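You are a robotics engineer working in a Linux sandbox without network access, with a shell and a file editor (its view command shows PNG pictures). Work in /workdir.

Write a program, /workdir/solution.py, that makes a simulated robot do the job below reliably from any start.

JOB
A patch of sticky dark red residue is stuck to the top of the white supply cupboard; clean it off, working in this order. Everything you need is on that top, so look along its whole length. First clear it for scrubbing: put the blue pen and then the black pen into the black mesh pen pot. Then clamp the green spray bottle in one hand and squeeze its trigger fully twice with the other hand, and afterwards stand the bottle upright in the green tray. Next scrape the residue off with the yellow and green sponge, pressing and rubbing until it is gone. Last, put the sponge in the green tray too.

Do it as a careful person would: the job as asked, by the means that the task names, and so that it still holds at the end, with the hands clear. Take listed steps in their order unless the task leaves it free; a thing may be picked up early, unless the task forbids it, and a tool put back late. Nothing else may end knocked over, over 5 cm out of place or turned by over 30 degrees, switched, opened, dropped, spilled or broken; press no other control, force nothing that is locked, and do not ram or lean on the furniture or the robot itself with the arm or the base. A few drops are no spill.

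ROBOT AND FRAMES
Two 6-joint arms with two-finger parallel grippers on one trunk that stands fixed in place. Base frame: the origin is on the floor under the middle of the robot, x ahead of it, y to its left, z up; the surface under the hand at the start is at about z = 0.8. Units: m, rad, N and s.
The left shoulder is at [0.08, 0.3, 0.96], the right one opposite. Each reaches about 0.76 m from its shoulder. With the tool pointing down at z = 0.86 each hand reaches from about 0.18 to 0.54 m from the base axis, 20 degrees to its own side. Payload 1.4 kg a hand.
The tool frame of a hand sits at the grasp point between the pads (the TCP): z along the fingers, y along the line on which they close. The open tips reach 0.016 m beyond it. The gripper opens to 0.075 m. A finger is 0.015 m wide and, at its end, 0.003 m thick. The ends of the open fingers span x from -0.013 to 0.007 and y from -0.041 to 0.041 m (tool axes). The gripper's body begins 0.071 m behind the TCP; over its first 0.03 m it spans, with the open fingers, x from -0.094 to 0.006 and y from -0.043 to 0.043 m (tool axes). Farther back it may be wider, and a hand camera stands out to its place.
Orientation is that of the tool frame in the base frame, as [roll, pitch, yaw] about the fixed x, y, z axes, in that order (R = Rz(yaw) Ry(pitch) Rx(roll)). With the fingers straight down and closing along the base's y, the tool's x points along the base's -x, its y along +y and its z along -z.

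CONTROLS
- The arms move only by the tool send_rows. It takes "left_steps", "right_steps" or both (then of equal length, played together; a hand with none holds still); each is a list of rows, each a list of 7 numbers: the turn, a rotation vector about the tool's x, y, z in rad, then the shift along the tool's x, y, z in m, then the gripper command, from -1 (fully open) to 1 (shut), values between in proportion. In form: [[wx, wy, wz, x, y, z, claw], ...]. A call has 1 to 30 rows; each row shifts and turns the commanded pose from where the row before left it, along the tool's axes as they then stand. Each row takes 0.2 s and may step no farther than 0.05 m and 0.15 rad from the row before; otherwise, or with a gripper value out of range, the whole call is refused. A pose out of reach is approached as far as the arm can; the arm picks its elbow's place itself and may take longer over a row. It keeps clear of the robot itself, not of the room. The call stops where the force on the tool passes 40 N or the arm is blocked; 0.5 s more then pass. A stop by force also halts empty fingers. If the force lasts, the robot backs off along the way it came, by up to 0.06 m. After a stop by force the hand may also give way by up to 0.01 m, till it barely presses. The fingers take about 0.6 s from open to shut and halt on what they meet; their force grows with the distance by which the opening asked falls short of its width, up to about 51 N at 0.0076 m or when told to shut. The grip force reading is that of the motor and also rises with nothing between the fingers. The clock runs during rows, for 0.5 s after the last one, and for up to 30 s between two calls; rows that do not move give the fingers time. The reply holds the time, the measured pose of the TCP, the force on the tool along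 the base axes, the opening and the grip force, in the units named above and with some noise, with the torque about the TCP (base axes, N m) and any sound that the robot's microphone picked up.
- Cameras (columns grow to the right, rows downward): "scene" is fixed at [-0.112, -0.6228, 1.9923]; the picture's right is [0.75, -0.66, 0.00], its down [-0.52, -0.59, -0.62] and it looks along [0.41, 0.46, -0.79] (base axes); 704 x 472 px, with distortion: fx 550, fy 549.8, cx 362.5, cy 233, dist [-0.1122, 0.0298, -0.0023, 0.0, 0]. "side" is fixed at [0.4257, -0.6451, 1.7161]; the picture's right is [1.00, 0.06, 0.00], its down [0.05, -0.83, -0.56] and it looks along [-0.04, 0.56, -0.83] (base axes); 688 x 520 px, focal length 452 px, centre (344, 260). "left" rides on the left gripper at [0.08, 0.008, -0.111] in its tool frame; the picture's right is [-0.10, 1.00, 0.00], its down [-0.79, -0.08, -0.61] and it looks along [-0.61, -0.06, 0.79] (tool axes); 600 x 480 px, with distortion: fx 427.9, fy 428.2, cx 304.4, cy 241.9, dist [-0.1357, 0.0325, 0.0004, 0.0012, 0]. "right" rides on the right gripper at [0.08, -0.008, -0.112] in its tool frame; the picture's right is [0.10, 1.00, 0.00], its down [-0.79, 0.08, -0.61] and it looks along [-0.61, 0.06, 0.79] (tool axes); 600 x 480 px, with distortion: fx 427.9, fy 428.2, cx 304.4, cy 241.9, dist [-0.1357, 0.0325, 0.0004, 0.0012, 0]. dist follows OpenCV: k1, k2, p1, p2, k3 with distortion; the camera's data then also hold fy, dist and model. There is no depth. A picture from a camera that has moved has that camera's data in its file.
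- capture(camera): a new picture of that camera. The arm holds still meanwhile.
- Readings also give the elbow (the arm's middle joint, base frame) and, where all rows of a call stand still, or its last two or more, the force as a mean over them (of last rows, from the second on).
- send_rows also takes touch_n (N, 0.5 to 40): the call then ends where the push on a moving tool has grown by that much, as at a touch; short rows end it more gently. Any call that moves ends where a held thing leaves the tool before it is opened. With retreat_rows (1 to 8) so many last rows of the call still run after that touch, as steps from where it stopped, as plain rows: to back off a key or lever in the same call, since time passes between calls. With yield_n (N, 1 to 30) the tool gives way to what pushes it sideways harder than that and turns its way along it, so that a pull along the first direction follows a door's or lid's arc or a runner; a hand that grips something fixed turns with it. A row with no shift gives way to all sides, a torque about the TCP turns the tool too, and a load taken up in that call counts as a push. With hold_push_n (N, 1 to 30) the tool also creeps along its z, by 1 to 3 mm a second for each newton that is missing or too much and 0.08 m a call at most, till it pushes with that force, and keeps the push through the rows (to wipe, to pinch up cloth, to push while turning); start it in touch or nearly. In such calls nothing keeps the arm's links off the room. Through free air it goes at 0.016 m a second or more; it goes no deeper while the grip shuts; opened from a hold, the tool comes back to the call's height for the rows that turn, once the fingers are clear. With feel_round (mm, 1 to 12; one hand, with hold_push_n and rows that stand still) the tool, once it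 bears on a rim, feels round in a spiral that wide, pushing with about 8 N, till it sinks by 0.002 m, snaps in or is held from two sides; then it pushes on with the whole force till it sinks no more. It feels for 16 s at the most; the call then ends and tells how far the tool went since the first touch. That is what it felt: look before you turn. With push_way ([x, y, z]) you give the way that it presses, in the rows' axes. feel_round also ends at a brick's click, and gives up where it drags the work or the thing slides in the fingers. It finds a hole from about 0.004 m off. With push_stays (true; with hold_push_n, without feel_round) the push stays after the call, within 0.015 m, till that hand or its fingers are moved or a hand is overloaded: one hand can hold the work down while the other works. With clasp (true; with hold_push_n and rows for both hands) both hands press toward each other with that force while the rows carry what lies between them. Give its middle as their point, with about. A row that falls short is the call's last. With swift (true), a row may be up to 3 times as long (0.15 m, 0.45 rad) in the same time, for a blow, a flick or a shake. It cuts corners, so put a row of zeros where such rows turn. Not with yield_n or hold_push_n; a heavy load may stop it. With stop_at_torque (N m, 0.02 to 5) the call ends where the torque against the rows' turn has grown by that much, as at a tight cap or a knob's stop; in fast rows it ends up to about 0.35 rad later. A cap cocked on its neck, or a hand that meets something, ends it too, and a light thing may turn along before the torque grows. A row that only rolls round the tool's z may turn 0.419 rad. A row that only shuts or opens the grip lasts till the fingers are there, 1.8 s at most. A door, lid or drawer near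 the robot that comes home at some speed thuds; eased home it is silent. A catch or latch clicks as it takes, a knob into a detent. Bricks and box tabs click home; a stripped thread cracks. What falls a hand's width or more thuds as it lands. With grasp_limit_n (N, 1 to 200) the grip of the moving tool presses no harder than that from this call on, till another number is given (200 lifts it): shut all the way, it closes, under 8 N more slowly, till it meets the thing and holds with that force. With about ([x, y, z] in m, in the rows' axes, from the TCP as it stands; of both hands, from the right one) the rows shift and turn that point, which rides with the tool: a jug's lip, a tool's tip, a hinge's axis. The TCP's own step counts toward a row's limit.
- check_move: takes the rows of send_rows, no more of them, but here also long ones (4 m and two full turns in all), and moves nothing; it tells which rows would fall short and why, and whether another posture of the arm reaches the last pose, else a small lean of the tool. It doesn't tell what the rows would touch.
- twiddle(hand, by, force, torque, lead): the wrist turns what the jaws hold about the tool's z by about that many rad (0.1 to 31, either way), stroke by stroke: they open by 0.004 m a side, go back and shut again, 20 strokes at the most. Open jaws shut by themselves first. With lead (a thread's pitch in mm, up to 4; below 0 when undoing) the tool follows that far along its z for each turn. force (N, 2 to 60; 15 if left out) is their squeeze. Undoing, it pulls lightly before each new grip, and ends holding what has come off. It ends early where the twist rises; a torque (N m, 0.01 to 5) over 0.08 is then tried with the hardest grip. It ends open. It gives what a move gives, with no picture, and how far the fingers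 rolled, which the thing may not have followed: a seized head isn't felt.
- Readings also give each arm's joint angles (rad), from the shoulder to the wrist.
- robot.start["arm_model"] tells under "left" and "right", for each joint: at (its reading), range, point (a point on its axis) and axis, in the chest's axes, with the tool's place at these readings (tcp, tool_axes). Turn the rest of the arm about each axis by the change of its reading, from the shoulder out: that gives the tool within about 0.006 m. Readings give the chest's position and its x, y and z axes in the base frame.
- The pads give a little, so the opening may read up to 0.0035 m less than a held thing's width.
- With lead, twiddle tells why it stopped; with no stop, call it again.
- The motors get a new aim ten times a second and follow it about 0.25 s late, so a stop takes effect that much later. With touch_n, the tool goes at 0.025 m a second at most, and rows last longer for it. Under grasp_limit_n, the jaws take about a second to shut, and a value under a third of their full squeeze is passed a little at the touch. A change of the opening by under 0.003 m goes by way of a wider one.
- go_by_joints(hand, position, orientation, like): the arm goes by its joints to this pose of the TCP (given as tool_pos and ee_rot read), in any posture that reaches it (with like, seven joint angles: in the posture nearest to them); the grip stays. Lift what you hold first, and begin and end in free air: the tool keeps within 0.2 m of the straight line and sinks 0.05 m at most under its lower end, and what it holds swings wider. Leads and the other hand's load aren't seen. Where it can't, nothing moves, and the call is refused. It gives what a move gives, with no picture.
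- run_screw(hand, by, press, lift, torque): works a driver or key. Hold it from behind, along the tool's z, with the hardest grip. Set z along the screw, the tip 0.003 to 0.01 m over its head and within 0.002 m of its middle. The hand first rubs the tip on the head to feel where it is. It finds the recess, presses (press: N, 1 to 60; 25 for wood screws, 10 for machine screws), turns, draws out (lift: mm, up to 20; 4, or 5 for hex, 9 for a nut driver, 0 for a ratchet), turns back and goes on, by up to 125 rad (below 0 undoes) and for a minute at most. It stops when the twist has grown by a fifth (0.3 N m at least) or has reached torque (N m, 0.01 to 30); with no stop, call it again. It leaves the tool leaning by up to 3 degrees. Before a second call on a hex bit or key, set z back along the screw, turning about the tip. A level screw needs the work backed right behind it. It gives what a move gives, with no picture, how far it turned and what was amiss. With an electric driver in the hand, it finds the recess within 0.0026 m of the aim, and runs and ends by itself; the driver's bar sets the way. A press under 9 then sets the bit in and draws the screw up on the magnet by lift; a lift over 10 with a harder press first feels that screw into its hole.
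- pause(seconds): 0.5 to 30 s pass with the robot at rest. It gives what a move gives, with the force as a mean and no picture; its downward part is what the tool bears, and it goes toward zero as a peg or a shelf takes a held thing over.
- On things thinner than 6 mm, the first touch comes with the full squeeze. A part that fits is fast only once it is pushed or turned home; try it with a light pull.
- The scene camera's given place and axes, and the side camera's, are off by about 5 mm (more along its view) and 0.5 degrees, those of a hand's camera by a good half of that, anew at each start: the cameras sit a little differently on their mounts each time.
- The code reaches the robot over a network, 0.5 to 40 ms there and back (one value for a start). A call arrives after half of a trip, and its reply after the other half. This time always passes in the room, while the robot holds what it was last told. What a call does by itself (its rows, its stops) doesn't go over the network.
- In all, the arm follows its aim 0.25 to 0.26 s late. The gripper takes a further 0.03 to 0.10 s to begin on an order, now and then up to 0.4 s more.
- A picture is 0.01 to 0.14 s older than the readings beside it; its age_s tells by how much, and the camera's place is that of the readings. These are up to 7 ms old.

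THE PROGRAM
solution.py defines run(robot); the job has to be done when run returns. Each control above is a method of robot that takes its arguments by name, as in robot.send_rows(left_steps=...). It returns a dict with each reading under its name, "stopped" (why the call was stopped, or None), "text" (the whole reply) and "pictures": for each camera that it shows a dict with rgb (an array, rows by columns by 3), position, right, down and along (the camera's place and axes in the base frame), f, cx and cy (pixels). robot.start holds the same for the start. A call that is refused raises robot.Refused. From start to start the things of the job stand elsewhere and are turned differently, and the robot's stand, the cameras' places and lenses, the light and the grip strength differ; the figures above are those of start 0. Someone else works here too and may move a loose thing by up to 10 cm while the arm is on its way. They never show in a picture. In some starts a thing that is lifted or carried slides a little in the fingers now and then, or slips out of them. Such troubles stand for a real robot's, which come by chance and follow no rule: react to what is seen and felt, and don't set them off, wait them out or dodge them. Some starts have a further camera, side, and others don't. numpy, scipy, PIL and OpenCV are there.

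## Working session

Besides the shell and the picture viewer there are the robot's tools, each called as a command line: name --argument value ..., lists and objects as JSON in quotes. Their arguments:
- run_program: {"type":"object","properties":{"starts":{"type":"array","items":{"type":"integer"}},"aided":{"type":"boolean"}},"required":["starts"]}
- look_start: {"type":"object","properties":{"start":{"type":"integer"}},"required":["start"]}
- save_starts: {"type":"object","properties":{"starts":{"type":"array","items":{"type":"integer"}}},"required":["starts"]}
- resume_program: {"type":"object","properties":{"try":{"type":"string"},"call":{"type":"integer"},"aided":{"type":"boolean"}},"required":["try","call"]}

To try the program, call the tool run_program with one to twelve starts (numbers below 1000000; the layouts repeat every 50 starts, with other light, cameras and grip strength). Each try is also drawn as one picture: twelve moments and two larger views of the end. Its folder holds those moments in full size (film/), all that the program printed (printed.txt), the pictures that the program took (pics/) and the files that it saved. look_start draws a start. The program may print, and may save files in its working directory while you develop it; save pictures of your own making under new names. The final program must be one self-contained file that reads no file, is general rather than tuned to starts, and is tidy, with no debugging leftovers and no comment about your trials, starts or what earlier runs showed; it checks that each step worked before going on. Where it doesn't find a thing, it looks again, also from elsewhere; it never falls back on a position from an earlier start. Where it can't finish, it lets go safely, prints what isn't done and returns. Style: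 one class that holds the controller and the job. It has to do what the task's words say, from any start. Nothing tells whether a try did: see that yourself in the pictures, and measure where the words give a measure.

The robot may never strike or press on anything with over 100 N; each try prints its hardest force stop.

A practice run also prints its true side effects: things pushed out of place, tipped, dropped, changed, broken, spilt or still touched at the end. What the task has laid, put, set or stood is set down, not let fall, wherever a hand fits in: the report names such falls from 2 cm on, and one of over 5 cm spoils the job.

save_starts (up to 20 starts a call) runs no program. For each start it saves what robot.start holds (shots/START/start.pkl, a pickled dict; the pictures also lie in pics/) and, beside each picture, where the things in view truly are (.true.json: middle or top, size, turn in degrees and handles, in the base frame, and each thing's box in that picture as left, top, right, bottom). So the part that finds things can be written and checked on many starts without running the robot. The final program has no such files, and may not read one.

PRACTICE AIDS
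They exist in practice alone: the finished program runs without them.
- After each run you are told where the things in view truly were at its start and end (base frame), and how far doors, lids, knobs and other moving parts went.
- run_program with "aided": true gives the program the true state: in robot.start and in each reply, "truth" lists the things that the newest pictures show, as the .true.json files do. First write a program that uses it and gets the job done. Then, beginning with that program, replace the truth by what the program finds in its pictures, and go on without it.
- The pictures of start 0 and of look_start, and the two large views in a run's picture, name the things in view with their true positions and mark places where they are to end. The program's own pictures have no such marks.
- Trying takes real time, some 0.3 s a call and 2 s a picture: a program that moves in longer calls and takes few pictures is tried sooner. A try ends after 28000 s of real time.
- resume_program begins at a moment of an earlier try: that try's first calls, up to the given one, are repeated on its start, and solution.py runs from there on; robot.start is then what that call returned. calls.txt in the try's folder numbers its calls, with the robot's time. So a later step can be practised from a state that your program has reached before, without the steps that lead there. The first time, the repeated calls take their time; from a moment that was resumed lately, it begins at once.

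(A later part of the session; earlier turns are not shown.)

```bash
cd /workdir; cat src/c_move.py; sed -n 276,314p src/d_job.py
```

```text
    # ------------------------------------------------------------ planning

    def aim(self, hand, pose):
        """The motor angles at which the tool truly is at this pose."""
        q = inverse(hand, pose)
        for _ in range(3):
            q = inverse(hand, pose @ np.linalg.inv(self.frames(hand, q)[-1]) @ forward(hand, q))
        return q

    def obstacles(self, ignore=()):
        """The wall, the robot's trunk and the things not held, as blocks."""
        floor, wall = np.eye(4), self.wall() if 'tray' in self.places else 0.68
        blocks = [block(floor, [(wall, -2, 0), (2, 2, 3)]),
                  block(floor, [(-0.1, -0.45, 0), (0.18, 0.45, 0.89)]),
                  block(floor, [(-0.075, -0.035, 0), (-0.005, 0.035, 1.5)], True),
                  block(floor, [(-0.12, -0.13, 1.47), (0.1, 0.13, 1.8)])]
        blocks += [block(arm_base(hand), [(-0.045, -0.045, -0.1), (0.045, 0.045, 0.04)], True) for hand in SIDES]
        for name in {'bottle', 'tray', 'pot'} - self.places.keys():
            height = max(corners[:, 2].max() for _, corners in THINGS[name].cover)
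            blocks.append(block(floor, [(0.25, -0.45, 0), (1, 0.4, TOP + height)]))
        for name, pose, parts in self.solids((*ignore, *self.holder)):
            if name == 'tray':
                blocks += [block(pose, wall * (side, side, 1)) for wall in TRAY_WALLS for side in (-1, 1)]
            else:
                blocks += [block(pose, corners, name in ('pot', 'tuft', 'bottle') and len(corners) > 8)
                           for _, corners in parts]
        return blocks

    def tool_spheres(self, hand):
        """Spheres round the hand and what it holds."""
        spheres = hand_spheres(self.opening[hand] or self.reply[hand + '_opening'])
        for name in (name for name in self.holder if self.holder[name] == hand):
            balls = np.array(BULK[name.split()[-1]])
            spheres = np.vstack([spheres, np.c_[carry(self.in_hand(name), balls[:, :3]), balls[:, 3]]])
        return spheres

    def gauge(self, hand, ignore=(), tool=None):
        """A function of joint angles: the least gap between the arm and anything else, negative out of reach."""
        blocks, other = self.obstacles(ignore), OTHER[hand]
        tool = self.tool_spheres(hand) if tool is None else tool
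        others = [] if 'arm' in ignore else [self.spheres(other, self.joints(other), self.tool_spheres(other))]

        def clearance(q):
            centres, radii = self.spheres(hand, q, tool)
            heights = (centres[..., 2] - radii - TOP)[..., :BEFORE_FINGERS if 'top' in ignore else None]
            least = np.minimum(heights.min(-1), (gaps(centres[..., 2:, :], blocks) - radii[2:]).min(-1))
            pairs = [(centres[..., 14:, :], radii[14:], centres[..., :9, :], radii[:9] - 0.02)]
            for near, near_radii, far, far_radii in pairs + [(centres, radii, *arm) for arm in others]:
                squares = ((near ** 2).sum(-1)[..., :, None] + (far ** 2).sum(-1)[..., None, :]
                           - 2 * near @ np.swapaxes(far, -1, -2))
                least = np.minimum(least, ((np.sqrt(np.abs(squares)) - far_radii).min(-1) - near_radii).min(-1))
            return np.where(slack(q) > 0.03, least, -1)

        return clearance

    def rate(self, hand, poses, ignore=(), tool=None):
        """A cost for each tool pose: high near the joints' limits or an obstacle, infinite beyond them."""
        q = self.aim(hand, poses)
        cost, able = np.full(len(q), np.inf), slack(q) > 0.05
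        if able.any():
            room = self.gauge(hand, ignore, tool)(q[able])
            cost[able] = np.where(room > 0.003, 2 * ramp(room, 0.025, 0) + ramp(slack(q[able]), 0.3, 0.05), np.inf)
        return cost

    def route(self, hand, goal):
        """Corners of a path through the joints that keeps clear of everything, or None."""
        ends, clearance = np.array([self.target[hand], goal]), self.gauge(hand)
        room = clearance(ends) - 0.003
        tips = forward(hand, ends)[:, :3, 3]

        def free(start, end):
            q = np.linspace(start, end, 3 + int(np.abs(end - start).max() / 0.04))
            away = np.linalg.norm(forward(hand, q)[:, None, :3, 3] - tips, axis=-1)
            away = np.maximum(away, 0.1 * np.abs(q[:, None] - ends).max(-1))
            return (clearance(q) > np.minimum((room + 0.25 * away).min(1), 0.035)).all()

        if free(*ends):
            return [goal]
        vias = ends[0] + self.rng.uniform(-0.1, 1.1, (1500, 6)) * (goal - ends[0])
        vias += self.rng.uniform(0, 1, (1500, 1)) * self.rng.normal((0, -0.5, -0.1, -0.2, 0, 0), 0.5, (1500, 6))
        vias = vias[clearance(vias) > 0.04]
        lengths = np.linalg.norm((vias[:, None] - ends) * (1.5, 1.5, 1.5, 1, 0.7, 0.5), axis=-1).sum(1)
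        outward, inward = [], []
        for via in vias[np.argsort(lengths)][(len(vias) * np.linspace(0, 0.95, 150) ** 2).astype(int)[:len(vias)]]:
            leaves, arrives = free(ends[0], via), free(via, goal)
            if leaves and arrives:
                return [via, goal]
            outward += [via] * bool(leaves)
            inward += [via] * bool(arrives)
        return next(([first, second, goal] for first in outward[:25] for second in inward[:25]
                     if free(first, second)), None)

    def viewpoint(self, hand, points, distance, slant):
        """Joint angles from which the hand's camera shows these points well, from a new side."""
        count, rng = 15000, self.rng
        ray = turn(2, rng.uniform(-np.pi, np.pi, count)) @ turn(1, np.pi - rng.uniform(*slant, count))
        eyes = (shift(*points.mean(0)) @ ray @ turn(2, rng.uniform(-np.pi, np.pi, count))
                @ shift(0, 0, -distance * rng.uniform(0.8, 1.4, count)) @ turn(0, -rng.uniform(0.1, 0.4, count)))
        q = self.aim(hand, eyes @ np.linalg.inv(self.mount[hand]))
        eyes, q = eyes[slack(q) > 0.1], q[slack(q) > 0.1]
        free = self.gauge(hand)(q) > 0.04
        eyes, q = eyes[free], q[free]
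        if not len(q):
            return None
        x, y, z = np.moveaxis(carry(np.linalg.inv(eyes), points), -1, 0)
        below = np.where(np.abs(x / z) < 0.2, 0.15, np.abs(x / z) * 0.6 - 0.2)
        shown = (np.abs(x / z) < 0.62) & (y / z > -0.48) & (y / z < below - 0.1)
        rays = points + np.linspace(0.2, 0.8, 7)[:, None, None, None] * (eyes[:, None, :3, 3] - points)
        screens = [block(self.tool(OTHER[hand]), [(-0.09, -0.05, -0.25), (0.03, 0.05, 0.02)])]
        screens += [block(self.pose(name), np.vstack([part[1] for part in THINGS[name].cover]))
                    for name in ('bottle', 'tray', 'pot') if name in self.places]
        shown &= gaps(rays, [screen for screen in screens if gaps(points.mean(0)[None], [screen])[0] > 0]).min(0) > 0
        score = shown.mean(1) - 0.2 * z.mean(1) / distance - 0.03 * np.linalg.norm(q - self.target[hand], axis=1)
        for used in self.viewpoints[-4:]:
            score -= 0.3 * np.exp(-np.linalg.norm(eyes[:, :3, 3] - used, axis=1) / 0.1)
        self.viewpoints.append(eyes[score.argmax(), :3, 3])
        return q[score.argmax()]

    # ------------------------------------------------------------ moving

    def bear(self, name):
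        """Take the load of a held thing's hand to be that thing's weight, which counts for the bottle alone."""
        weight = (0, 0, BOTTLE_WEIGHT), carry(self.in_hand(name), [(0, 0, 0.07)])[0]
        self.load[self.holder[name]] = weight if name == 'bottle' else NO_LOAD

    def give(self, hand, q):
        """How far the soft joints give way under the hand's load."""
        force, point = self.load[hand]
        nudged = q[..., None, :] + np.vstack([np.zeros(6), 1e-5 * np.eye(6)])
        work = carry(forward(hand, nudged), [point])[..., 0, :] @ force
        return (work[..., 1:] - work[..., :1]) / 1e-5 / STIFFNESS

    def hop(self, hand, pose):
        """Go by the joints to a tool pose nearby."""
        angles = Rotation.from_matrix(pose[:3, :3]).as_euler('xyz')
        self.reply = self.robot.go_by_joints(hand=hand, position=pose[:3, 3].tolist(), orientation=angles.tolist(),
                                             like=self.reply[hand + '_joint angles'])
        self.command[hand] = pose

    def send(self, hand, poses, **options):
        """Command these tool poses in turn; why the arm did not get to the last one, or None."""
        heavy = self.load[hand][0][2] > 0  # under a weight the arm hangs so low that rows would count as blocked
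        claw, size = 1 - 2 * self.opening[hand] / FULL_OPENING, 2 if heavy else 30
        for first in range(0, len(poses), size):
            line = np.array([self.command[hand], *poses[first:first + size]])
            if heavy:
                self.hop(hand, line[-1])
            else:
                rows = [[*map(float, step), float(claw)] for step in between(line[:-1], line[1:])]
                self.reply = self.robot.send_rows(**{hand + '_steps': rows}, **options)
                self.command[hand] = line[-1]
            trouble = self.reply['stopped'] or ('out of reach' if 'out of reach' in self.reply['text'] else None)
            if trouble:
                self.hold_still(hand, heavy and self.reply[hand + '_opening'] > SHUT)
            self.check_grips()
            if trouble:
                return trouble
        return None

    def hold_still(self, hand, loaded):
        """After a stop the robot's own aim is unknown, so it is given a new one where the arm is."""
        q = self.joints(hand)
        self.command[hand], self.target[hand], self.trim[hand] = self.reading(hand), q, np.zeros(6)
        with suppress(self.robot.Refused):
            self.hop(hand, forward(hand, q + loaded * self.give(hand, q)))

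    def check_grips(self):
        """Notice a thing that has slipped out of the fingers."""
        for name, hand in list(self.holder.items()):
            if self.reply[hand + '_opening'] < SHUT:
                if 'pen' in name and self.in_pot(name, 0.045):
                    self.forget_grip(name, self.pose(name), LEANING)
                    self.potted.append(name)
                else:
                    self.forget_grip(name, self.at_rest(name), ANYWHERE)
                raise RuntimeError(f'the {name} slipped out of the fingers')

    def forget_grip(self, name, pose, spread):
        self.load[self.holder.pop(name)] = NO_LOAD
        self.assume(name, pose, spread)

    def follow(self, hand, path, pace=1.0):
        """Run along closely spaced joint angles, making up for load and friction."""
        ways = []
        for step in np.diff(np.vstack([self.target[hand], path]), axis=0):
            self.drift[hand] = np.clip(self.drift[hand] + step / 0.002, -1, 1)
            ways.append(self.drift[hand])
        give = self.give(hand, path)
        q = path + give + self.trim[hand] + np.array(ways) * (FRICTION + 0.15 * np.abs(give))
        q = np.vstack([inverse(hand, self.command[hand]), np.clip(q, LOWEST + 0.005, HIGHEST - 0.005)])
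        poses = forward(hand, q)
        steps = between(poses[:-1], poses[1:])
        effort = np.max([np.linalg.norm(steps[:, :3], axis=1) / 0.135, np.linalg.norm(steps[:, 3:], axis=1) / 0.045,
                         np.abs(np.diff(q, axis=0)).max(1) / 0.16], 0) / pace
        clock = np.concatenate([[0], np.cumsum(effort + 1e-9)])
        ticks = np.arange(int(clock[-1]) + 3)
        speeds = np.minimum(np.minimum(ticks + 1, ticks[::-1] + 0.5) / 2.5, 1)
        times = np.cumsum(speeds) * clock[-1] / speeds.sum()
        self.target[hand] = path[-1]
        trouble = self.send(hand, forward(hand, np.transpose([np.interp(times, clock, joint) for joint in q.T])))
        require(not trouble, f'the {hand} arm did not arrive: {trouble}')

    def travel(self, hand, goal, pace=1.0, corners=None):
        """Go to these joint angles round all obstacles."""
        corners = corners or self.route(hand, goal) or self.route(hand, goal)
        require(corners, f'no free way for the {hand} arm')
        self.trim[hand] = np.zeros(6)
        for corner in corners:
            self.follow(hand, np.linspace(self.target[hand], corner, 60)[1:], pace)

    def straight(self, hand, pose, start=None):
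        """Joint angles along the straight way of the tool to a pose."""
        start = self.frames(hand, self.target[hand])[-1] if start is None else start
        return self.aim(hand, start @ pose_of(np.linspace(0, 1, 25)[1:, None] * between(start, pose)))

    def glide(self, hand, pose, pace=0.5):
        """Move the tool straight to a pose."""
        path = self.straight(hand, pose)
        require(slack(path).min() > -0.01, f"out of the {hand} arm's reach")
        self.follow(hand, path, pace)

    def miss(self, hand):
        """How far the tool is from where it should be, in its own axes."""
        return between(forward(hand, self.joints(hand)), forward(hand, self.target[hand]))

    def settle(self, hand, tolerance=0.003, tries=3):
        """In free air, correct the command until the tool is where it should be."""
        for _ in range(tries):
            if np.linalg.norm(self.miss(hand) * (0.1, 0.1, 0.1, 1, 1, 1)) < tolerance:
                break
            error = np.clip(self.target[hand] - self.joints(hand), -0.05, 0.05)
            error[np.abs(error) < 0.1 * FRICTION + 0.001] = 0
            self.trim[hand] += error * np.where(error * self.drift[hand] < 0, 0.2, 0.7)
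            self.drift[hand] = np.where(error == 0, self.drift[hand], np.sign(error))
            self.follow(hand, self.target[hand][None])

    def grip(self, hand, opening, **options):
        """Set the fingers; how far they are open then."""
        self.opening[hand] = opening
        self.send(hand, [self.command[hand]] * 3, **options)
        return self.reply[hand + '_opening']

    def park(self, hand):
        goal = PARKED * (SIDES[hand], 1, 1, 1, 1, 1)
        if self.empty(hand) and not np.allclose(self.target[hand], goal):
            self.travel(hand, goal)

    def inspect(self, hand, points, distance, wanted=(), slant=(0, 0.9)):
        """Take the hand's camera to where it shows these points at such a slant from upright, and look."""
        self.park(OTHER[hand])
        self.opening[hand] = FULL_OPENING
        for _ in range(3):
            goal = self.viewpoint(hand, points, distance, slant)
            corners = goal is not None and self.route(hand, goal)
            if corners:
                self.travel(hand, goal, corners=corners)
                break
        return self.look(hand, wanted)
        """Grips from the side with one finger before the trigger and one behind the neck."""
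        return (shift(0.015, 0, 0.162) @ turn(2, -SIDES[hand] * np.pi / 2) @ turn(1, np.pi / 2 + pitch)
                @ shift(0, 0, -0.006))

    def best_way(self, hand, grip, start, ends, cost):
        """The number of the cheapest of these poses to which the bottle can be carried straight, and its cost."""
        for k in np.argsort(cost)[:60:3]:
            way = start @ grip @ pose_of(np.linspace(0.2, 1, 12)[:, None] * between(start @ grip, ends[k] @ grip))
            if np.isfinite(cost[k] + self.rate_carrying(hand, 'bottle', way @ np.linalg.inv(grip), grip).max()):
                return k, cost[k]
        return 0, np.inf

    def raised_bottle(self):
        """The bottle's pose when it is lifted just clear of the top, or of the tray if it is over that."""
        return resting(self.pose('bottle'), TOP + (0.075 if self.in_tray('bottle', 0.04) else 0.025))

    def squeezing_place(self, hand, grip):
        """Where this hand should hold the bottle, the other hand's grip on the trigger there, and the cost."""
        start = self.raised_bottle()
        x, y, yaw, pitch = self.draw(1200, (0.39, 0.52), (-0.12, 0.12), (0.3, 1.2), (-0.35, 0))
        poses = shift(x, y, start[2, 3]) @ turn(2, -SIDES[hand] * yaw)
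        grips = self.trigger_grips(OTHER[hand], pitch)
        cost = self.rate_carrying(hand, 'bottle', poses, grip) + self.rate_grip(OTHER[hand], poses @ grips, 'bottle')
        cost += 2 * np.hypot(x - start[0, 3], y - start[1, 3]) + 2 * np.abs(pitch + 0.2)
        k, least = self.best_way(hand, grip, start, poses, cost)
        return poses[k], grips[k], least

    def bottle_place(self, hand, grip):
        """Where in the tray this hand should stand the bottle, leaving room on the right, and the cost."""
        tray = self.pose('tray')
        x, y, yaw = self.draw(1200, (-0.06, 0.06), (-0.09, 0.09), (-0.4, 1.2))
        x, y, _ = carry(tray, np.c_[x, y, 0 * x]).T
        poses = shift(x, y, TOP + 0.003) @ turn(2, -SIDES[hand] * yaw)
        cost = self.rate_grip(hand, poses @ grip, 'bottle') + 0.2 * np.abs(yaw - 0.4)
        cost += sum(self.rate_carrying(hand, 'bottle', shift(0, 0, up) @ poses, grip) for up in (0.005, 0.072))
        cost += np.interp(y - tray[1, 3], (-0.1, 0.01, 0.035, 0.06), (8, 4, 0.3, 0))
        return poses[cost.argmin()], cost.min()

    def bottle_grip(self):
```

```bash
cd /workdir; cat src/a_head.py
```

```text
"""Clear the cupboard top, work the spray bottle and scrub off the residue.

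Things are found by fitting the outlines of simple solid models to the pictures. One
Kalman filter holds their places together with the errors of the arms and cameras, so
every look both locates a thing and calibrates the hand that is about to take it.
Poses are 4x4 matrices in the base frame; most helpers also take stacks of them.
"""
from contextlib import suppress
from itertools import chain
from types import SimpleNamespace

import cv2
import numpy as np
from scipy.spatial.transform import Rotation

TOP = 0.8                                   # height of the cupboard top
AREA = np.array([[0.24, -0.56], [0.80, 0.44]])  # where things are looked for
EASY = (0.41, 0.48)                         # how far ahead things are put down in passing
SIDES = {'left': 1.0, 'right': -1.0}
OTHER = {'left': 'right', 'right': 'left'}
FULL_OPENING, PEN_OPENING, SHUT = 0.075, 0.03, 0.004
TRIES = 8                                   # attempts at each step of the job
PRESS = 6.0                                 # N with which the sponge is pressed on
BOTTLE_WEIGHT = 6.0                         # N

# Uncertainties of a pose: three of its turn (rad) and three of its place (m).
ANYWHERE = (0.002, 0.002, 0.5, 0.05, 0.05, 0.0005)
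NUDGED = (0.002, 0.002, 0.15, 0.015, 0.015, 0.0005)
GRIPPED = (0.03, 0.05, 0.03, 0.004, 0.002, 0.004)
SLIPPED = (0.03, 0.2, 0.03, 0.012, 0.002, 0.012)
LEANING = (0.1, 0.1, 0.1, 0.006, 0.006, 0.004)


def require(condition, trouble):
    if not condition:
        raise RuntimeError(trouble)


# ---------------------------------------------------------------- poses

def turn(axis, angle):
    """A turn about x, y or z (axis 0, 1 or 2)."""
    pose = np.tile(np.eye(4), np.shape(angle) + (1, 1))
    i, j = (axis + 1) % 3, (axis + 2) % 3
    pose[..., i, i] = pose[..., j, j] = np.cos(angle)
    pose[..., j, i] = np.sin(angle)
    pose[..., i, j] = -pose[..., j, i]
    return pose


def shift(x, y, z):
    offset = np.stack(np.broadcast_arrays(x, y, z), -1)
    pose = np.tile(np.eye(4), offset.shape[:-1] + (1, 1))
    pose[..., :3, 3] = offset
    return pose


def pose_of(twist):
    """The pose given by a rotation vector and a shift."""
    twist = np.array(twist, float)
    pose = shift(twist[..., 3], twist[..., 4], twist[..., 5])
    rotation = Rotation.from_rotvec(twist[..., :3].reshape(-1, 3)).as_matrix()
    pose[..., :3, :3] = rotation.reshape(twist.shape[:-1] + (3, 3))
    return pose


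def between(start, end):
    """The rotation vector and shift that lead from one pose to another, in the first one's axes."""
    pose = np.linalg.inv(start) @ end
    rotation = Rotation.from_matrix(pose[..., :3, :3].reshape(-1, 3, 3)).as_rotvec()
    return np.concatenate([rotation.reshape(pose.shape[:-2] + (3,)), pose[..., :3, 3]], -1)


def carry(pose, points):
    """Points, taken from a pose's own frame into the frame it is given in."""
    return np.asarray(points) @ np.swapaxes(pose[..., :3, :3], -1, -2) + pose[..., None, :3, 3]


def moved(before, after):
    """Whether two poses of a thing differ by more than the errors of seeing it."""
    change = between(before, after)
    return np.linalg.norm(change[:3]) > 0.25 or np.linalg.norm(change[3:]) > 0.025


def resting(pose, height):
    """A pose set level at this height."""
    return shift(*pose[:2, 3], height) @ turn(2, heading(pose))


def pointing(origins, directions):
    """Poses whose x axes lie along these directions."""
    x, y, z = np.moveaxis(directions, -1, 0)
    return shift(*np.moveaxis(origins, -1, 0)) @ turn(2, np.arctan2(y, x)) @ turn(1, np.arctan2(-z, np.hypot(x, y)))


def heading(pose):
    return np.arctan2(pose[..., 1, 0], pose[..., 0, 0])


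def wrap(angle):
    return (angle + np.pi) % (2 * np.pi) - np.pi


# ---------------------------------------------------------------- the arms

LOWEST = np.array([-2.0, -1.536, 0.55, -1.536, -1.536, -2.059])
HIGHEST = np.array([2.0, 2.059, 3.054, 1.536, 1.536, 2.059])
UPPER_ARM, FOREARM, KINK, WRIST = 0.264, np.hypot(0.245, 0.06), np.arctan2(0.06, 0.245), 0.074
TCP = shift(0.044, 0, 0.1663)
STIFFNESS = np.array([80, 80, 80, 10, 10, 10])                     # N m per rad
FRICTION = np.array([0.003, 0.004, 0.006, 0.005, 0.003, 0.003])    # how far a joint trails its command
NO_LOAD = np.zeros((2, 3))
PARKED = np.array([1.2, -0.5, 1.7, 1.0, 0, 0])


def arm_base(hand):
    return shift(0.06, 0.3 * SIDES[hand], 0.96)


def arm_frames(base, q):
    """The frames of upper arm, forearm, wrist, palm and tool."""
    upper = base @ turn(2, q[..., 0]) @ shift(0.02, 0, 0) @ turn(1, q[..., 1])
    fore = upper @ shift(0, 0, UPPER_ARM) @ turn(1, q[..., 2])
    wrist = fore @ shift(-0.06, 0, 0.245) @ turn(1, q[..., 3])
    palm = wrist @ shift(0, 0, WRIST) @ turn(0, q[..., 4])
    return [upper, fore, wrist, palm, palm @ turn(2, q[..., 5]) @ TCP]


def forward(hand, q):
    return arm_frames(arm_base(hand), q)[-1]


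def inverse(hand, pose):
    """The elbow-up joint angles for a tool pose; out of reach they pass the elbow's limit."""
    palm = np.linalg.inv(arm_base(hand)) @ pose @ np.linalg.inv(TCP)
    swing = np.arctan2(palm[..., 1, 3], palm[..., 0, 3])
    palm = turn(2, -swing) @ palm
    pitch = wrap(np.arctan2(palm[..., 0, 2], palm[..., 2, 2]) - 2.3) + 2.3
    out = palm[..., 0, 3] - 0.02 - WRIST * np.sin(pitch)
    up = palm[..., 2, 3] - WRIST * np.cos(pitch)
    cosine = (out ** 2 + up ** 2 - UPPER_ARM ** 2 - FOREARM ** 2) / (2 * UPPER_ARM * FOREARM)
    bend = np.arccos(np.clip(cosine, -1, 1))
    shoulder = np.arctan2(out, up) - np.arctan2(FOREARM * np.sin(bend), UPPER_ARM + FOREARM * np.cos(bend))
    return np.stack([swing, shoulder, bend + KINK, pitch - shoulder - bend - KINK,
                     np.arcsin(np.clip(-palm[..., 1, 2], -1, 1)),
                     np.arctan2(palm[..., 1, 0], palm[..., 1, 1])], -1)


def slack(q):
    """How far the joints are from their nearest limit."""
    return np.minimum(q - LOWEST, HIGHEST - q).min(-1)


# Spheres (x, y, z, radius) that cover the robot, each in the frame of its link.
LINK_SPHERES = [np.array([(0, 0, z, 0.042) for z in (0.05, 0.1, 0.15, 0.2)] + [(0, 0, 0.264, 0.052)]),
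                np.array([(-0.04, 0, 0.02, 0.045)] + [(-0.06, 0, z, 0.038) for z in (0.06, 0.11, 0.16, 0.2)]
                         + [(-0.06, 0, 0.245, 0.046)]),
                np.array([(-0.03, 0, 0.03, 0.04), (-0.066, 0, 0.074, 0.044)]),
                np.array([(0, 0, 0, 0.038)])]
PALM_SPHERES = np.array([(x, y, -0.084, 0.019) for x in (-0.01, -0.044, -0.078) for y in (-0.028, 0, 0.028)]
                        + [(x, 0, -0.123, 0.011) for x in (0, 0.02, 0.04, 0.06)]
                        + [(-0.044, 0, -0.115, 0.034), (-0.044, 0, -0.145, 0.034),
                           (-0.08, 0, -0.112, 0.022), (0.087, 0, -0.121, 0.024)])
FINGER_SPHERES = np.array([(-0.001, 0.002, 0.01, 0.007), (-0.002, 0.003, 0, 0.007), (-0.013, 0.003, -0.003, 0.007),
                           (-0.003, 0.006, -0.014, 0.009), (-0.021, 0.006, -0.015, 0.009)]
                          + [(x, 0.009, -0.032, 0.011) for x in (-0.005, -0.022, -0.039)]
                          + [(x, 0.013, -0.055, 0.015) for x in (-0.008, -0.032, -0.056, -0.08)])
BEFORE_FINGERS = sum(map(len, LINK_SPHERES)) + len(PALM_SPHERES)
TRUNK_SPHERES = np.array([(-0.04, 0, z, 0.04) for z in np.arange(0.9, 1.5, 0.05)])


def hand_spheres(opening):
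    finger = FINGER_SPHERES + (0, opening / 2, 0, 0)
    return np.vstack([PALM_SPHERES, finger, finger * (1, -1, 1, 1)])


# ---------------------------------------------------------------- shapes of things

GREEN, YELLOW, ORANGE, BLUE, DARK, PLAIN = range(6)
# Hue range (degrees) and least saturation of each colour, in white-balanced log ratios.
HUES = [(184, 246, 0.28), (262, 290, 0.42), (274, 312, 0.5), (104, 162, 0.23)]


def drum(*levels):
    """Corner points of a solid with elliptic sections, each (z, half length, half width)."""
    angles = np.linspace(0, 2 * np.pi, 24, endpoint=False)
    return np.vstack([np.c_[a * np.cos(angles), b * np.sin(angles), np.full(24, z)] for z, a, b in levels])


def rod(start, end, radius):
    return drum(*[(x, radius, radius) for x in np.linspace(start, end, 4)])[::3, [2, 0, 1]]


def slab(length, width, bottom, top, rounding):
    angles = np.radians([a + b for a in (0, 90, 180, 270) for b in (1, 30, 60, 89)])
    rim = np.c_[np.cos(angles), np.sin(angles)]
    rim = np.sign(rim) * (length / 2 - rounding, width / 2 - rounding) + rounding * rim
    rim = np.vstack([rim, np.linspace(rim[3::4], np.roll(rim, -4, 0)[::4], 6)[1:-1].reshape(-1, 2)])
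    return np.vstack([np.c_[rim, np.full(len(rim), z)] for z in (bottom, top)])


def plate(width, *profile):
    """Corner points of a solid with the given (x, z) profile."""
    return np.array([(x, y, z) for x, z in profile for y in (-width / 2, width / 2)])


def kind(parts, grain, symmetry, hull=None, clear=()):
    """A sort of thing: its convex coloured parts, the first being the one it is searched by; the
    grain of that search; the turn in degrees after which it looks the same; its hull, if it is
    see-through; and points beside it that are never dark."""
    return SimpleNamespace(parts=parts, grain=grain, turns=np.radians(np.arange(0, symmetry, 7.5)),
                           cover=parts if hull is None else [(DARK, hull)], clear=np.reshape(clear, (-1, 3)))


def gripper(opening):
    """The gripper as its own camera sees it."""
    sections = np.array([[(0.005, 0, z), (0.005, thick, z), (back, 0, z), (back, thick / 3, z)]
                         for z, thick, back in ((0.0155, 0.003, -0.004), (0.009, 0.0045, -0.0115),
                                                (-0.012, 0.0085, -0.026), (-0.05, 0.0245, -0.053),
                                                (-0.064, 0.026, -0.062))]) + (0, opening / 2, 0)
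    fingers = [(DARK, piece.reshape(-1, 3) * (1, side, 1))
               for side in (-1, 1) for piece in (sections[:3], sections[2:])]
    return kind(fingers + [(PLAIN, slab(0.024, 0.124, -0.085, -0.06, 0.002))], 0.001, 360)


PEN_ENDS = [(x, 0, 0) for x in (-0.095, -0.078, 0.078, 0.095)]
THINGS = {
    'tray': kind([(GREEN, slab(0.2, 0.26, 0, 0.05, 0.002))], 0.01, 180),
    'bottle': kind([(GREEN, drum((0.001, 0.038, 0.024), (0.008, 0.041, 0.026), (0.082, 0.041, 0.026),
                                (0.096, 0.037, 0.024), (0.143, 0.0135, 0.0135))),
                    (GREEN, drum((0.143, 0.013, 0.013), (0.164, 0.013, 0.013))),
                    (ORANGE, drum((0.164, 0.016, 0.016), (0.183, 0.016, 0.016))),
                    (ORANGE, drum((0.183, 0.01, 0.01), (0.195, 0.01, 0.01))),
                    (ORANGE, plate(0.014, (0.044, 0.207), (0.058, 0.207), (0.058, 0.222), (0.044, 0.222))),
                    (ORANGE, plate(0.012, (0.033, 0.195), (0.041, 0.195), (0.0465, 0.175), (0.0385, 0.175))),
                    (ORANGE, plate(0.012, (0.0385, 0.175), (0.0465, 0.175), (0.044, 0.157), (0.038, 0.157))),
                    (PLAIN, plate(0.026, (-0.041, 0.195), (0.044, 0.195), (0.044, 0.225), (-0.035, 0.225))),
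                    (PLAIN, plate(0.024, (-0.041, 0.195), (-0.018, 0.195), (-0.034, 0.183), (-0.041, 0.185)))],
                   0.004, 360),
    'sponge': kind([(GREEN, slab(0.09, 0.06, 0.024, 0.0315, 0.008)), (YELLOW, slab(0.09, 0.06, 0.001, 0.024, 0.008))],
                   0.004, 180),
    'wiper': kind([(BLUE, slab(0.112, 0.05, 0.006, 0.0275, 0.004))], 0.004, 180),
    'pot': kind([(DARK, drum((0, 0.039, 0.039), (0.008, 0.039, 0.039))),
                 (DARK, drum((0.093, 0.04, 0.04), (0.098, 0.04, 0.04)))],
                0.003, 1, drum((0, 0.04, 0.04), (0.098, 0.04, 0.04))),
    'blue pen': kind([(BLUE, rod(-0.061, 0.02, 0.0048)), (DARK, rod(0.02, 0.053, 0.005))], 0.0035, 360),
    'black pen': kind([(DARK, rod(-0.057, 0.057, 0.0049))], 0.0035, 180, clear=PEN_ENDS),
}
TUFT = [(DARK, drum((0.098, 0.04, 0.04), (0.135, 0.056, 0.056)))]   # where pens may stick out of the pot

TRAY_WALLS = np.array([[(0.1, 0.13, 0), (0.094, -0.13, 0.05)], [(0.1, 0.13, 0), (-0.1, 0.124, 0.05)]])

# Spheres (x, y, z, radius) round the things that are carried.
BULK = {'pen': [(x, 0, 0, 0.006) for x in np.linspace(-0.065, 0.065, 9)],
        'sponge': [(x, y, 0.016, 0.017) for x in (-0.032, 0, 0.032) for y in (-0.017, 0.017)],
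        'bottle': [(x, 0, z, 0.027) for x in (-0.017, 0.017) for z in (0.024, 0.055, 0.09)]
        + [(x, 0, 0.21, 0.016) for x in (-0.028, 0, 0.025, 0.045)] + [(0, 0, 0.135, 0.022), (0, 0, 0.172, 0.017)]}


def block(pose, corners, rounded=False):
    """The box round some points as an obstacle: its inverse pose, half sizes and corner radius."""
    low, high = np.min(corners, 0), np.max(corners, 0)
    radius = min(high[:2] - low[:2]) / 2 * rounded
    return np.linalg.inv(pose @ shift(*(low + high) / 2)), (high - low) / 2 - (radius, radius, 0), radius


def gaps(points, blocks):
    """The distance of each point from the nearest block."""
    poses, halves, radii = (np.array(column, np.float32) for column in zip(*blocks))
    flat = np.reshape(points, (-1, 3)).T.astype(np.float32)
    x, y, z = (np.abs(poses[:, k, :3] @ flat + poses[:, k, 3:]) - halves[:, k, None] for k in range(3))

    def corner(a, b):
        return np.sqrt(np.maximum(a, 0) ** 2 + np.maximum(b, 0) ** 2) + np.minimum(np.maximum(a, b), 0)

    return corner(corner(x, y) - radii[:, None], z).min(0).reshape(np.shape(points)[:-1])


# ---------------------------------------------------------------- pictures

def camera_pose(picture):
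    return np.vstack([np.transpose([picture[key] for key in ('right', 'down', 'along', 'position')]), (0, 0, 0, 1)])


def ramp(value, low, high):
    return np.clip((value - low) / (high - low), 0, 1)


def colour_maps(rgb):
    """How well each pixel of a white-balanced picture matches each colour, from 0 to 1."""
    smooth = cv2.GaussianBlur(rgb, (0, 0), 0.7)
    red, green, blue = np.moveaxis(np.log(smooth + 0.04), -1, 0)
    hue = np.degrees(np.arctan2(green - blue, green - red)) + 180
    saturation = np.hypot(red - green, blue - green)
    maps = [ramp(hue, low - 4, low + 4) * ramp(hue, high + 4, high - 4) * ramp(saturation, least - 0.1, least + 0.1)
            for low, high, least in HUES]
    darkness = np.interp(smooth.max(-1), (0.08, 0.3, 0.6), (1.3, 0.7, 0))
    maps.append(darkness * (1 - np.max([maps[GREEN], maps[BLUE]], 0)))
    return np.array(maps, np.float32)


def project(view, points):
    """The pixels of points given in the camera's frame."""
    return view.centre + view.focal * points[..., :2] / np.maximum(points[..., 2:], 1e-3)


def sample(image, pixels):
    """Interpolated values of an image at a table of pixels; NaN outside it."""
    return cv2.remap(image, pixels.astype(np.float32), None, cv2.INTER_LINEAR, borderValue=(np.nan,) * 4)


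def lookup(maps, colours, pixels):
    columns = np.clip(np.rint(pixels[..., 0]), 0, maps.shape[2] - 1).astype(int)
    rows = np.clip(np.rint(pixels[..., 1]), 0, maps.shape[1] - 1).astype(int)
    return maps[colours, rows, columns]


def silhouettes(view, parts, pose):
    """For each part in front of the camera, far ones first: depth, colour, outline points and their pixels."""
    found = []
    for colour, corners in parts:
        points = carry(pose, corners)
        ahead = points[:, 2] > np.maximum(0.01, 0.25 * np.abs(points[:, :2]).max(1))
        if ahead.sum() >= 4:
            pixels = project(view, points[ahead]).astype(np.float32)
            hull = cv2.convexHull(pixels, returnPoints=False)[:, 0]
            depth = np.linalg.norm(points.mean(0))
            found.append((depth, colour, corners[ahead][hull], pixels[hull]))
    return sorted(found, key=lambda part: -part[0])


def fill(image, pixels, value):
    cv2.fillConvexPoly(image, np.rint(pixels * 8).astype(np.int32), value, shift=3)


def outline(view, parts, pose, spacing):
    """Points on the colour borders of a thing at a pose in the camera's frame, with their outward normals."""
    shapes = silhouettes(view, parts, pose)
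    label = np.zeros((1,) + view.rgb.shape[:2], np.uint8)
    points, normals, owners = [np.zeros((0, 3))], [np.zeros((0, 2))], [np.zeros(0, int)]
    for number, (_, colour, corners, pixels) in enumerate(shapes, 1):
        fill(label[0], pixels, number)
        sides = np.roll(pixels, -1, 0) - pixels
        lengths = np.linalg.norm(sides, axis=1) + 1e-6
        ends = np.cumsum(lengths)
        if colour != PLAIN:
            along = np.arange(spacing / 2, ends[-1], max(spacing, ends[-1] / 150))
            side = np.searchsorted(ends, along)
            share = 1 - (ends[side] - along) / lengths[side]
            points.append(corners[side] + share[:, None] * (np.roll(corners, -1, 0) - corners)[side])
            normals.append(sides[side, ::-1] * (1, -1) / lengths[side, None])
            owners.append(np.full(len(side), number))
    points, normals, owners = map(np.concatenate, (points, normals, owners))
    pixels = project(view, carry(pose, points))
    colours = np.array([-1] + [shape[1] for shape in shapes])
    inner, outer = (lookup(label, 0, pixels + step * normals) for step in (-1, 2.5))
    keep = (inner <= owners) & ((colours[outer] != colours[owners]) | (outer == owners))
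    return SimpleNamespace(points=points[keep], pixels=pixels[keep], normals=normals[keep],
                           colours=colours[owners][keep], count=int(keep.sum()))


def sideways(radius, step):
    """A grid of shifts across a camera's view, short ones first."""
    steps = np.arange(-int(radius / step), int(radius / step) + 1) * step
    shifts = np.stack(np.meshgrid(steps, steps, 0), -1).reshape(-1, 3)
    return shifts[np.argsort(np.linalg.norm(shifts, axis=1))]


def best_shift(view, maps, thing, pose, shifts):
    """Of these shifts of a pose in the camera's frame, the one that lays the outline best on its colours."""
    grain = max(thing.grain * view.focal / max(carry(pose, thing.parts[0][1])[:, 2].mean(), 0.08), 1.5)
    rim = outline(view, thing.parts, pose, 2.5 * grain)
    if rim.count < 5:
        return SimpleNamespace(score=0, pose=pose, grain=grain)
    pixels = project(view, carry(pose, rim.points) + shifts[:, None])
    inner, outer = (lookup(maps, rim.colours, pixels + side * grain * rim.normals) for side in (-1, 1))
    scores = np.nan_to_num(inner - outer, nan=0.1).mean(1)
    beyond = lookup(maps, DARK, project(view, carry(pose, thing.clear) + shifts[:, None]))
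    scores -= 0.2 * np.nan_to_num(beyond, nan=0.2).sum(1)
    return SimpleNamespace(score=scores.max(), pose=shift(*shifts[scores.argmax()]) @ pose, grain=grain)


def edges(view, maps, rim, reach, unit=1.0):
    """How many pixels along each normal the matching edge lies (NaN if none), and which points are in sight."""
    steps = np.arange(-reach - 2, reach + 3)
    pixels = rim.pixels[:, None] + unit * steps[:, None] * rim.normals[:, None]
    member = lookup(maps, rim.colours[:, None], pixels)
    contrast = member[:, :-4] - member[:, 4:]
    rgb = sample(view.rgb, pixels)
    slope = np.nan_to_num(np.linalg.norm(rgb[:, 2:] - rgb[:, :-2], axis=-1))
    score = slope[:, 1:-1] * (contrast > 0.25) * np.nan_to_num(contrast) / (1 + (steps[2:-2] / reach) ** 2)
    best, rows = score.argmax(1), np.arange(rim.count)
    before, peak, after = (slope[rows, best + k] for k in range(3))
    fine = np.clip((after - before) / np.maximum(4 * peak - 2 * before - 2 * after, 1e-6), -1, 1)
    return np.where(score[rows, best] > 0, unit * (best - reach + fine), np.nan), ~np.isnan(contrast[:, reach])


def fit_outline(view, maps, parts, prior, spread, pose, reach):
    """Refine a pose in the camera's frame on the picture's edges, given a prior pose and its covariance."""
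    prior_weight = np.linalg.inv(spread)
    unit = np.clip(0.0006 * view.focal / np.linalg.norm(carry(pose, parts[0][1]).mean(0)), 1, 2.5)
    for reach in np.rint(np.geomspace(max(reach / unit, 3), 3, 7)).astype(int):
        rim = outline(view, parts, pose, 3)
        if rim.count < 10:
            return None
        offsets, in_sight = edges(view, maps, rim, reach, unit)
        x, y, z = carry(pose, rim.points).T
        slopes = np.c_[rim.normals, -(rim.normals[:, 0] * x + rim.normals[:, 1] * y) / z] @ pose[:3, :3]
        slopes = np.c_[np.cross(rim.points, slopes), slopes] * view.focal / z[:, None]
        noise = np.hypot(0.8, 0.0006 * view.focal / z)
        found = ~np.isnan(offsets)
        offsets, step = np.nan_to_num(offsets), np.zeros(6)
        for scale in unit * reach / np.arange(1, 4):
            weights = found / noise ** 2 / (1 + ((offsets - slopes @ step) / np.maximum(scale, noise)) ** 2) ** 2
            weights *= min(1, 25 / max(found.sum(), 1))
            weight = slopes.T * weights @ slopes + prior_weight
            step = np.linalg.solve(weight, slopes.T * weights @ offsets - prior_weight @ between(prior, pose))
        pose = pose @ pose_of(step)
    errors = np.where(found, np.abs(offsets - slopes @ step), np.inf)
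    support, rough = ((errors < limit).sum() / max((in_sight | (errors < limit)).sum(), 10)
                      for limit in (1.3 * noise, np.maximum(1.3 * noise, 0.003 * view.focal / z)))
    change = between(prior, pose)
    return SimpleNamespace(pose=pose, spread=np.linalg.inv(weight), surprise=change @ prior_weight @ change,
                           support=support, rough=rough, seen=in_sight.mean(), count=in_sight.sum())
```

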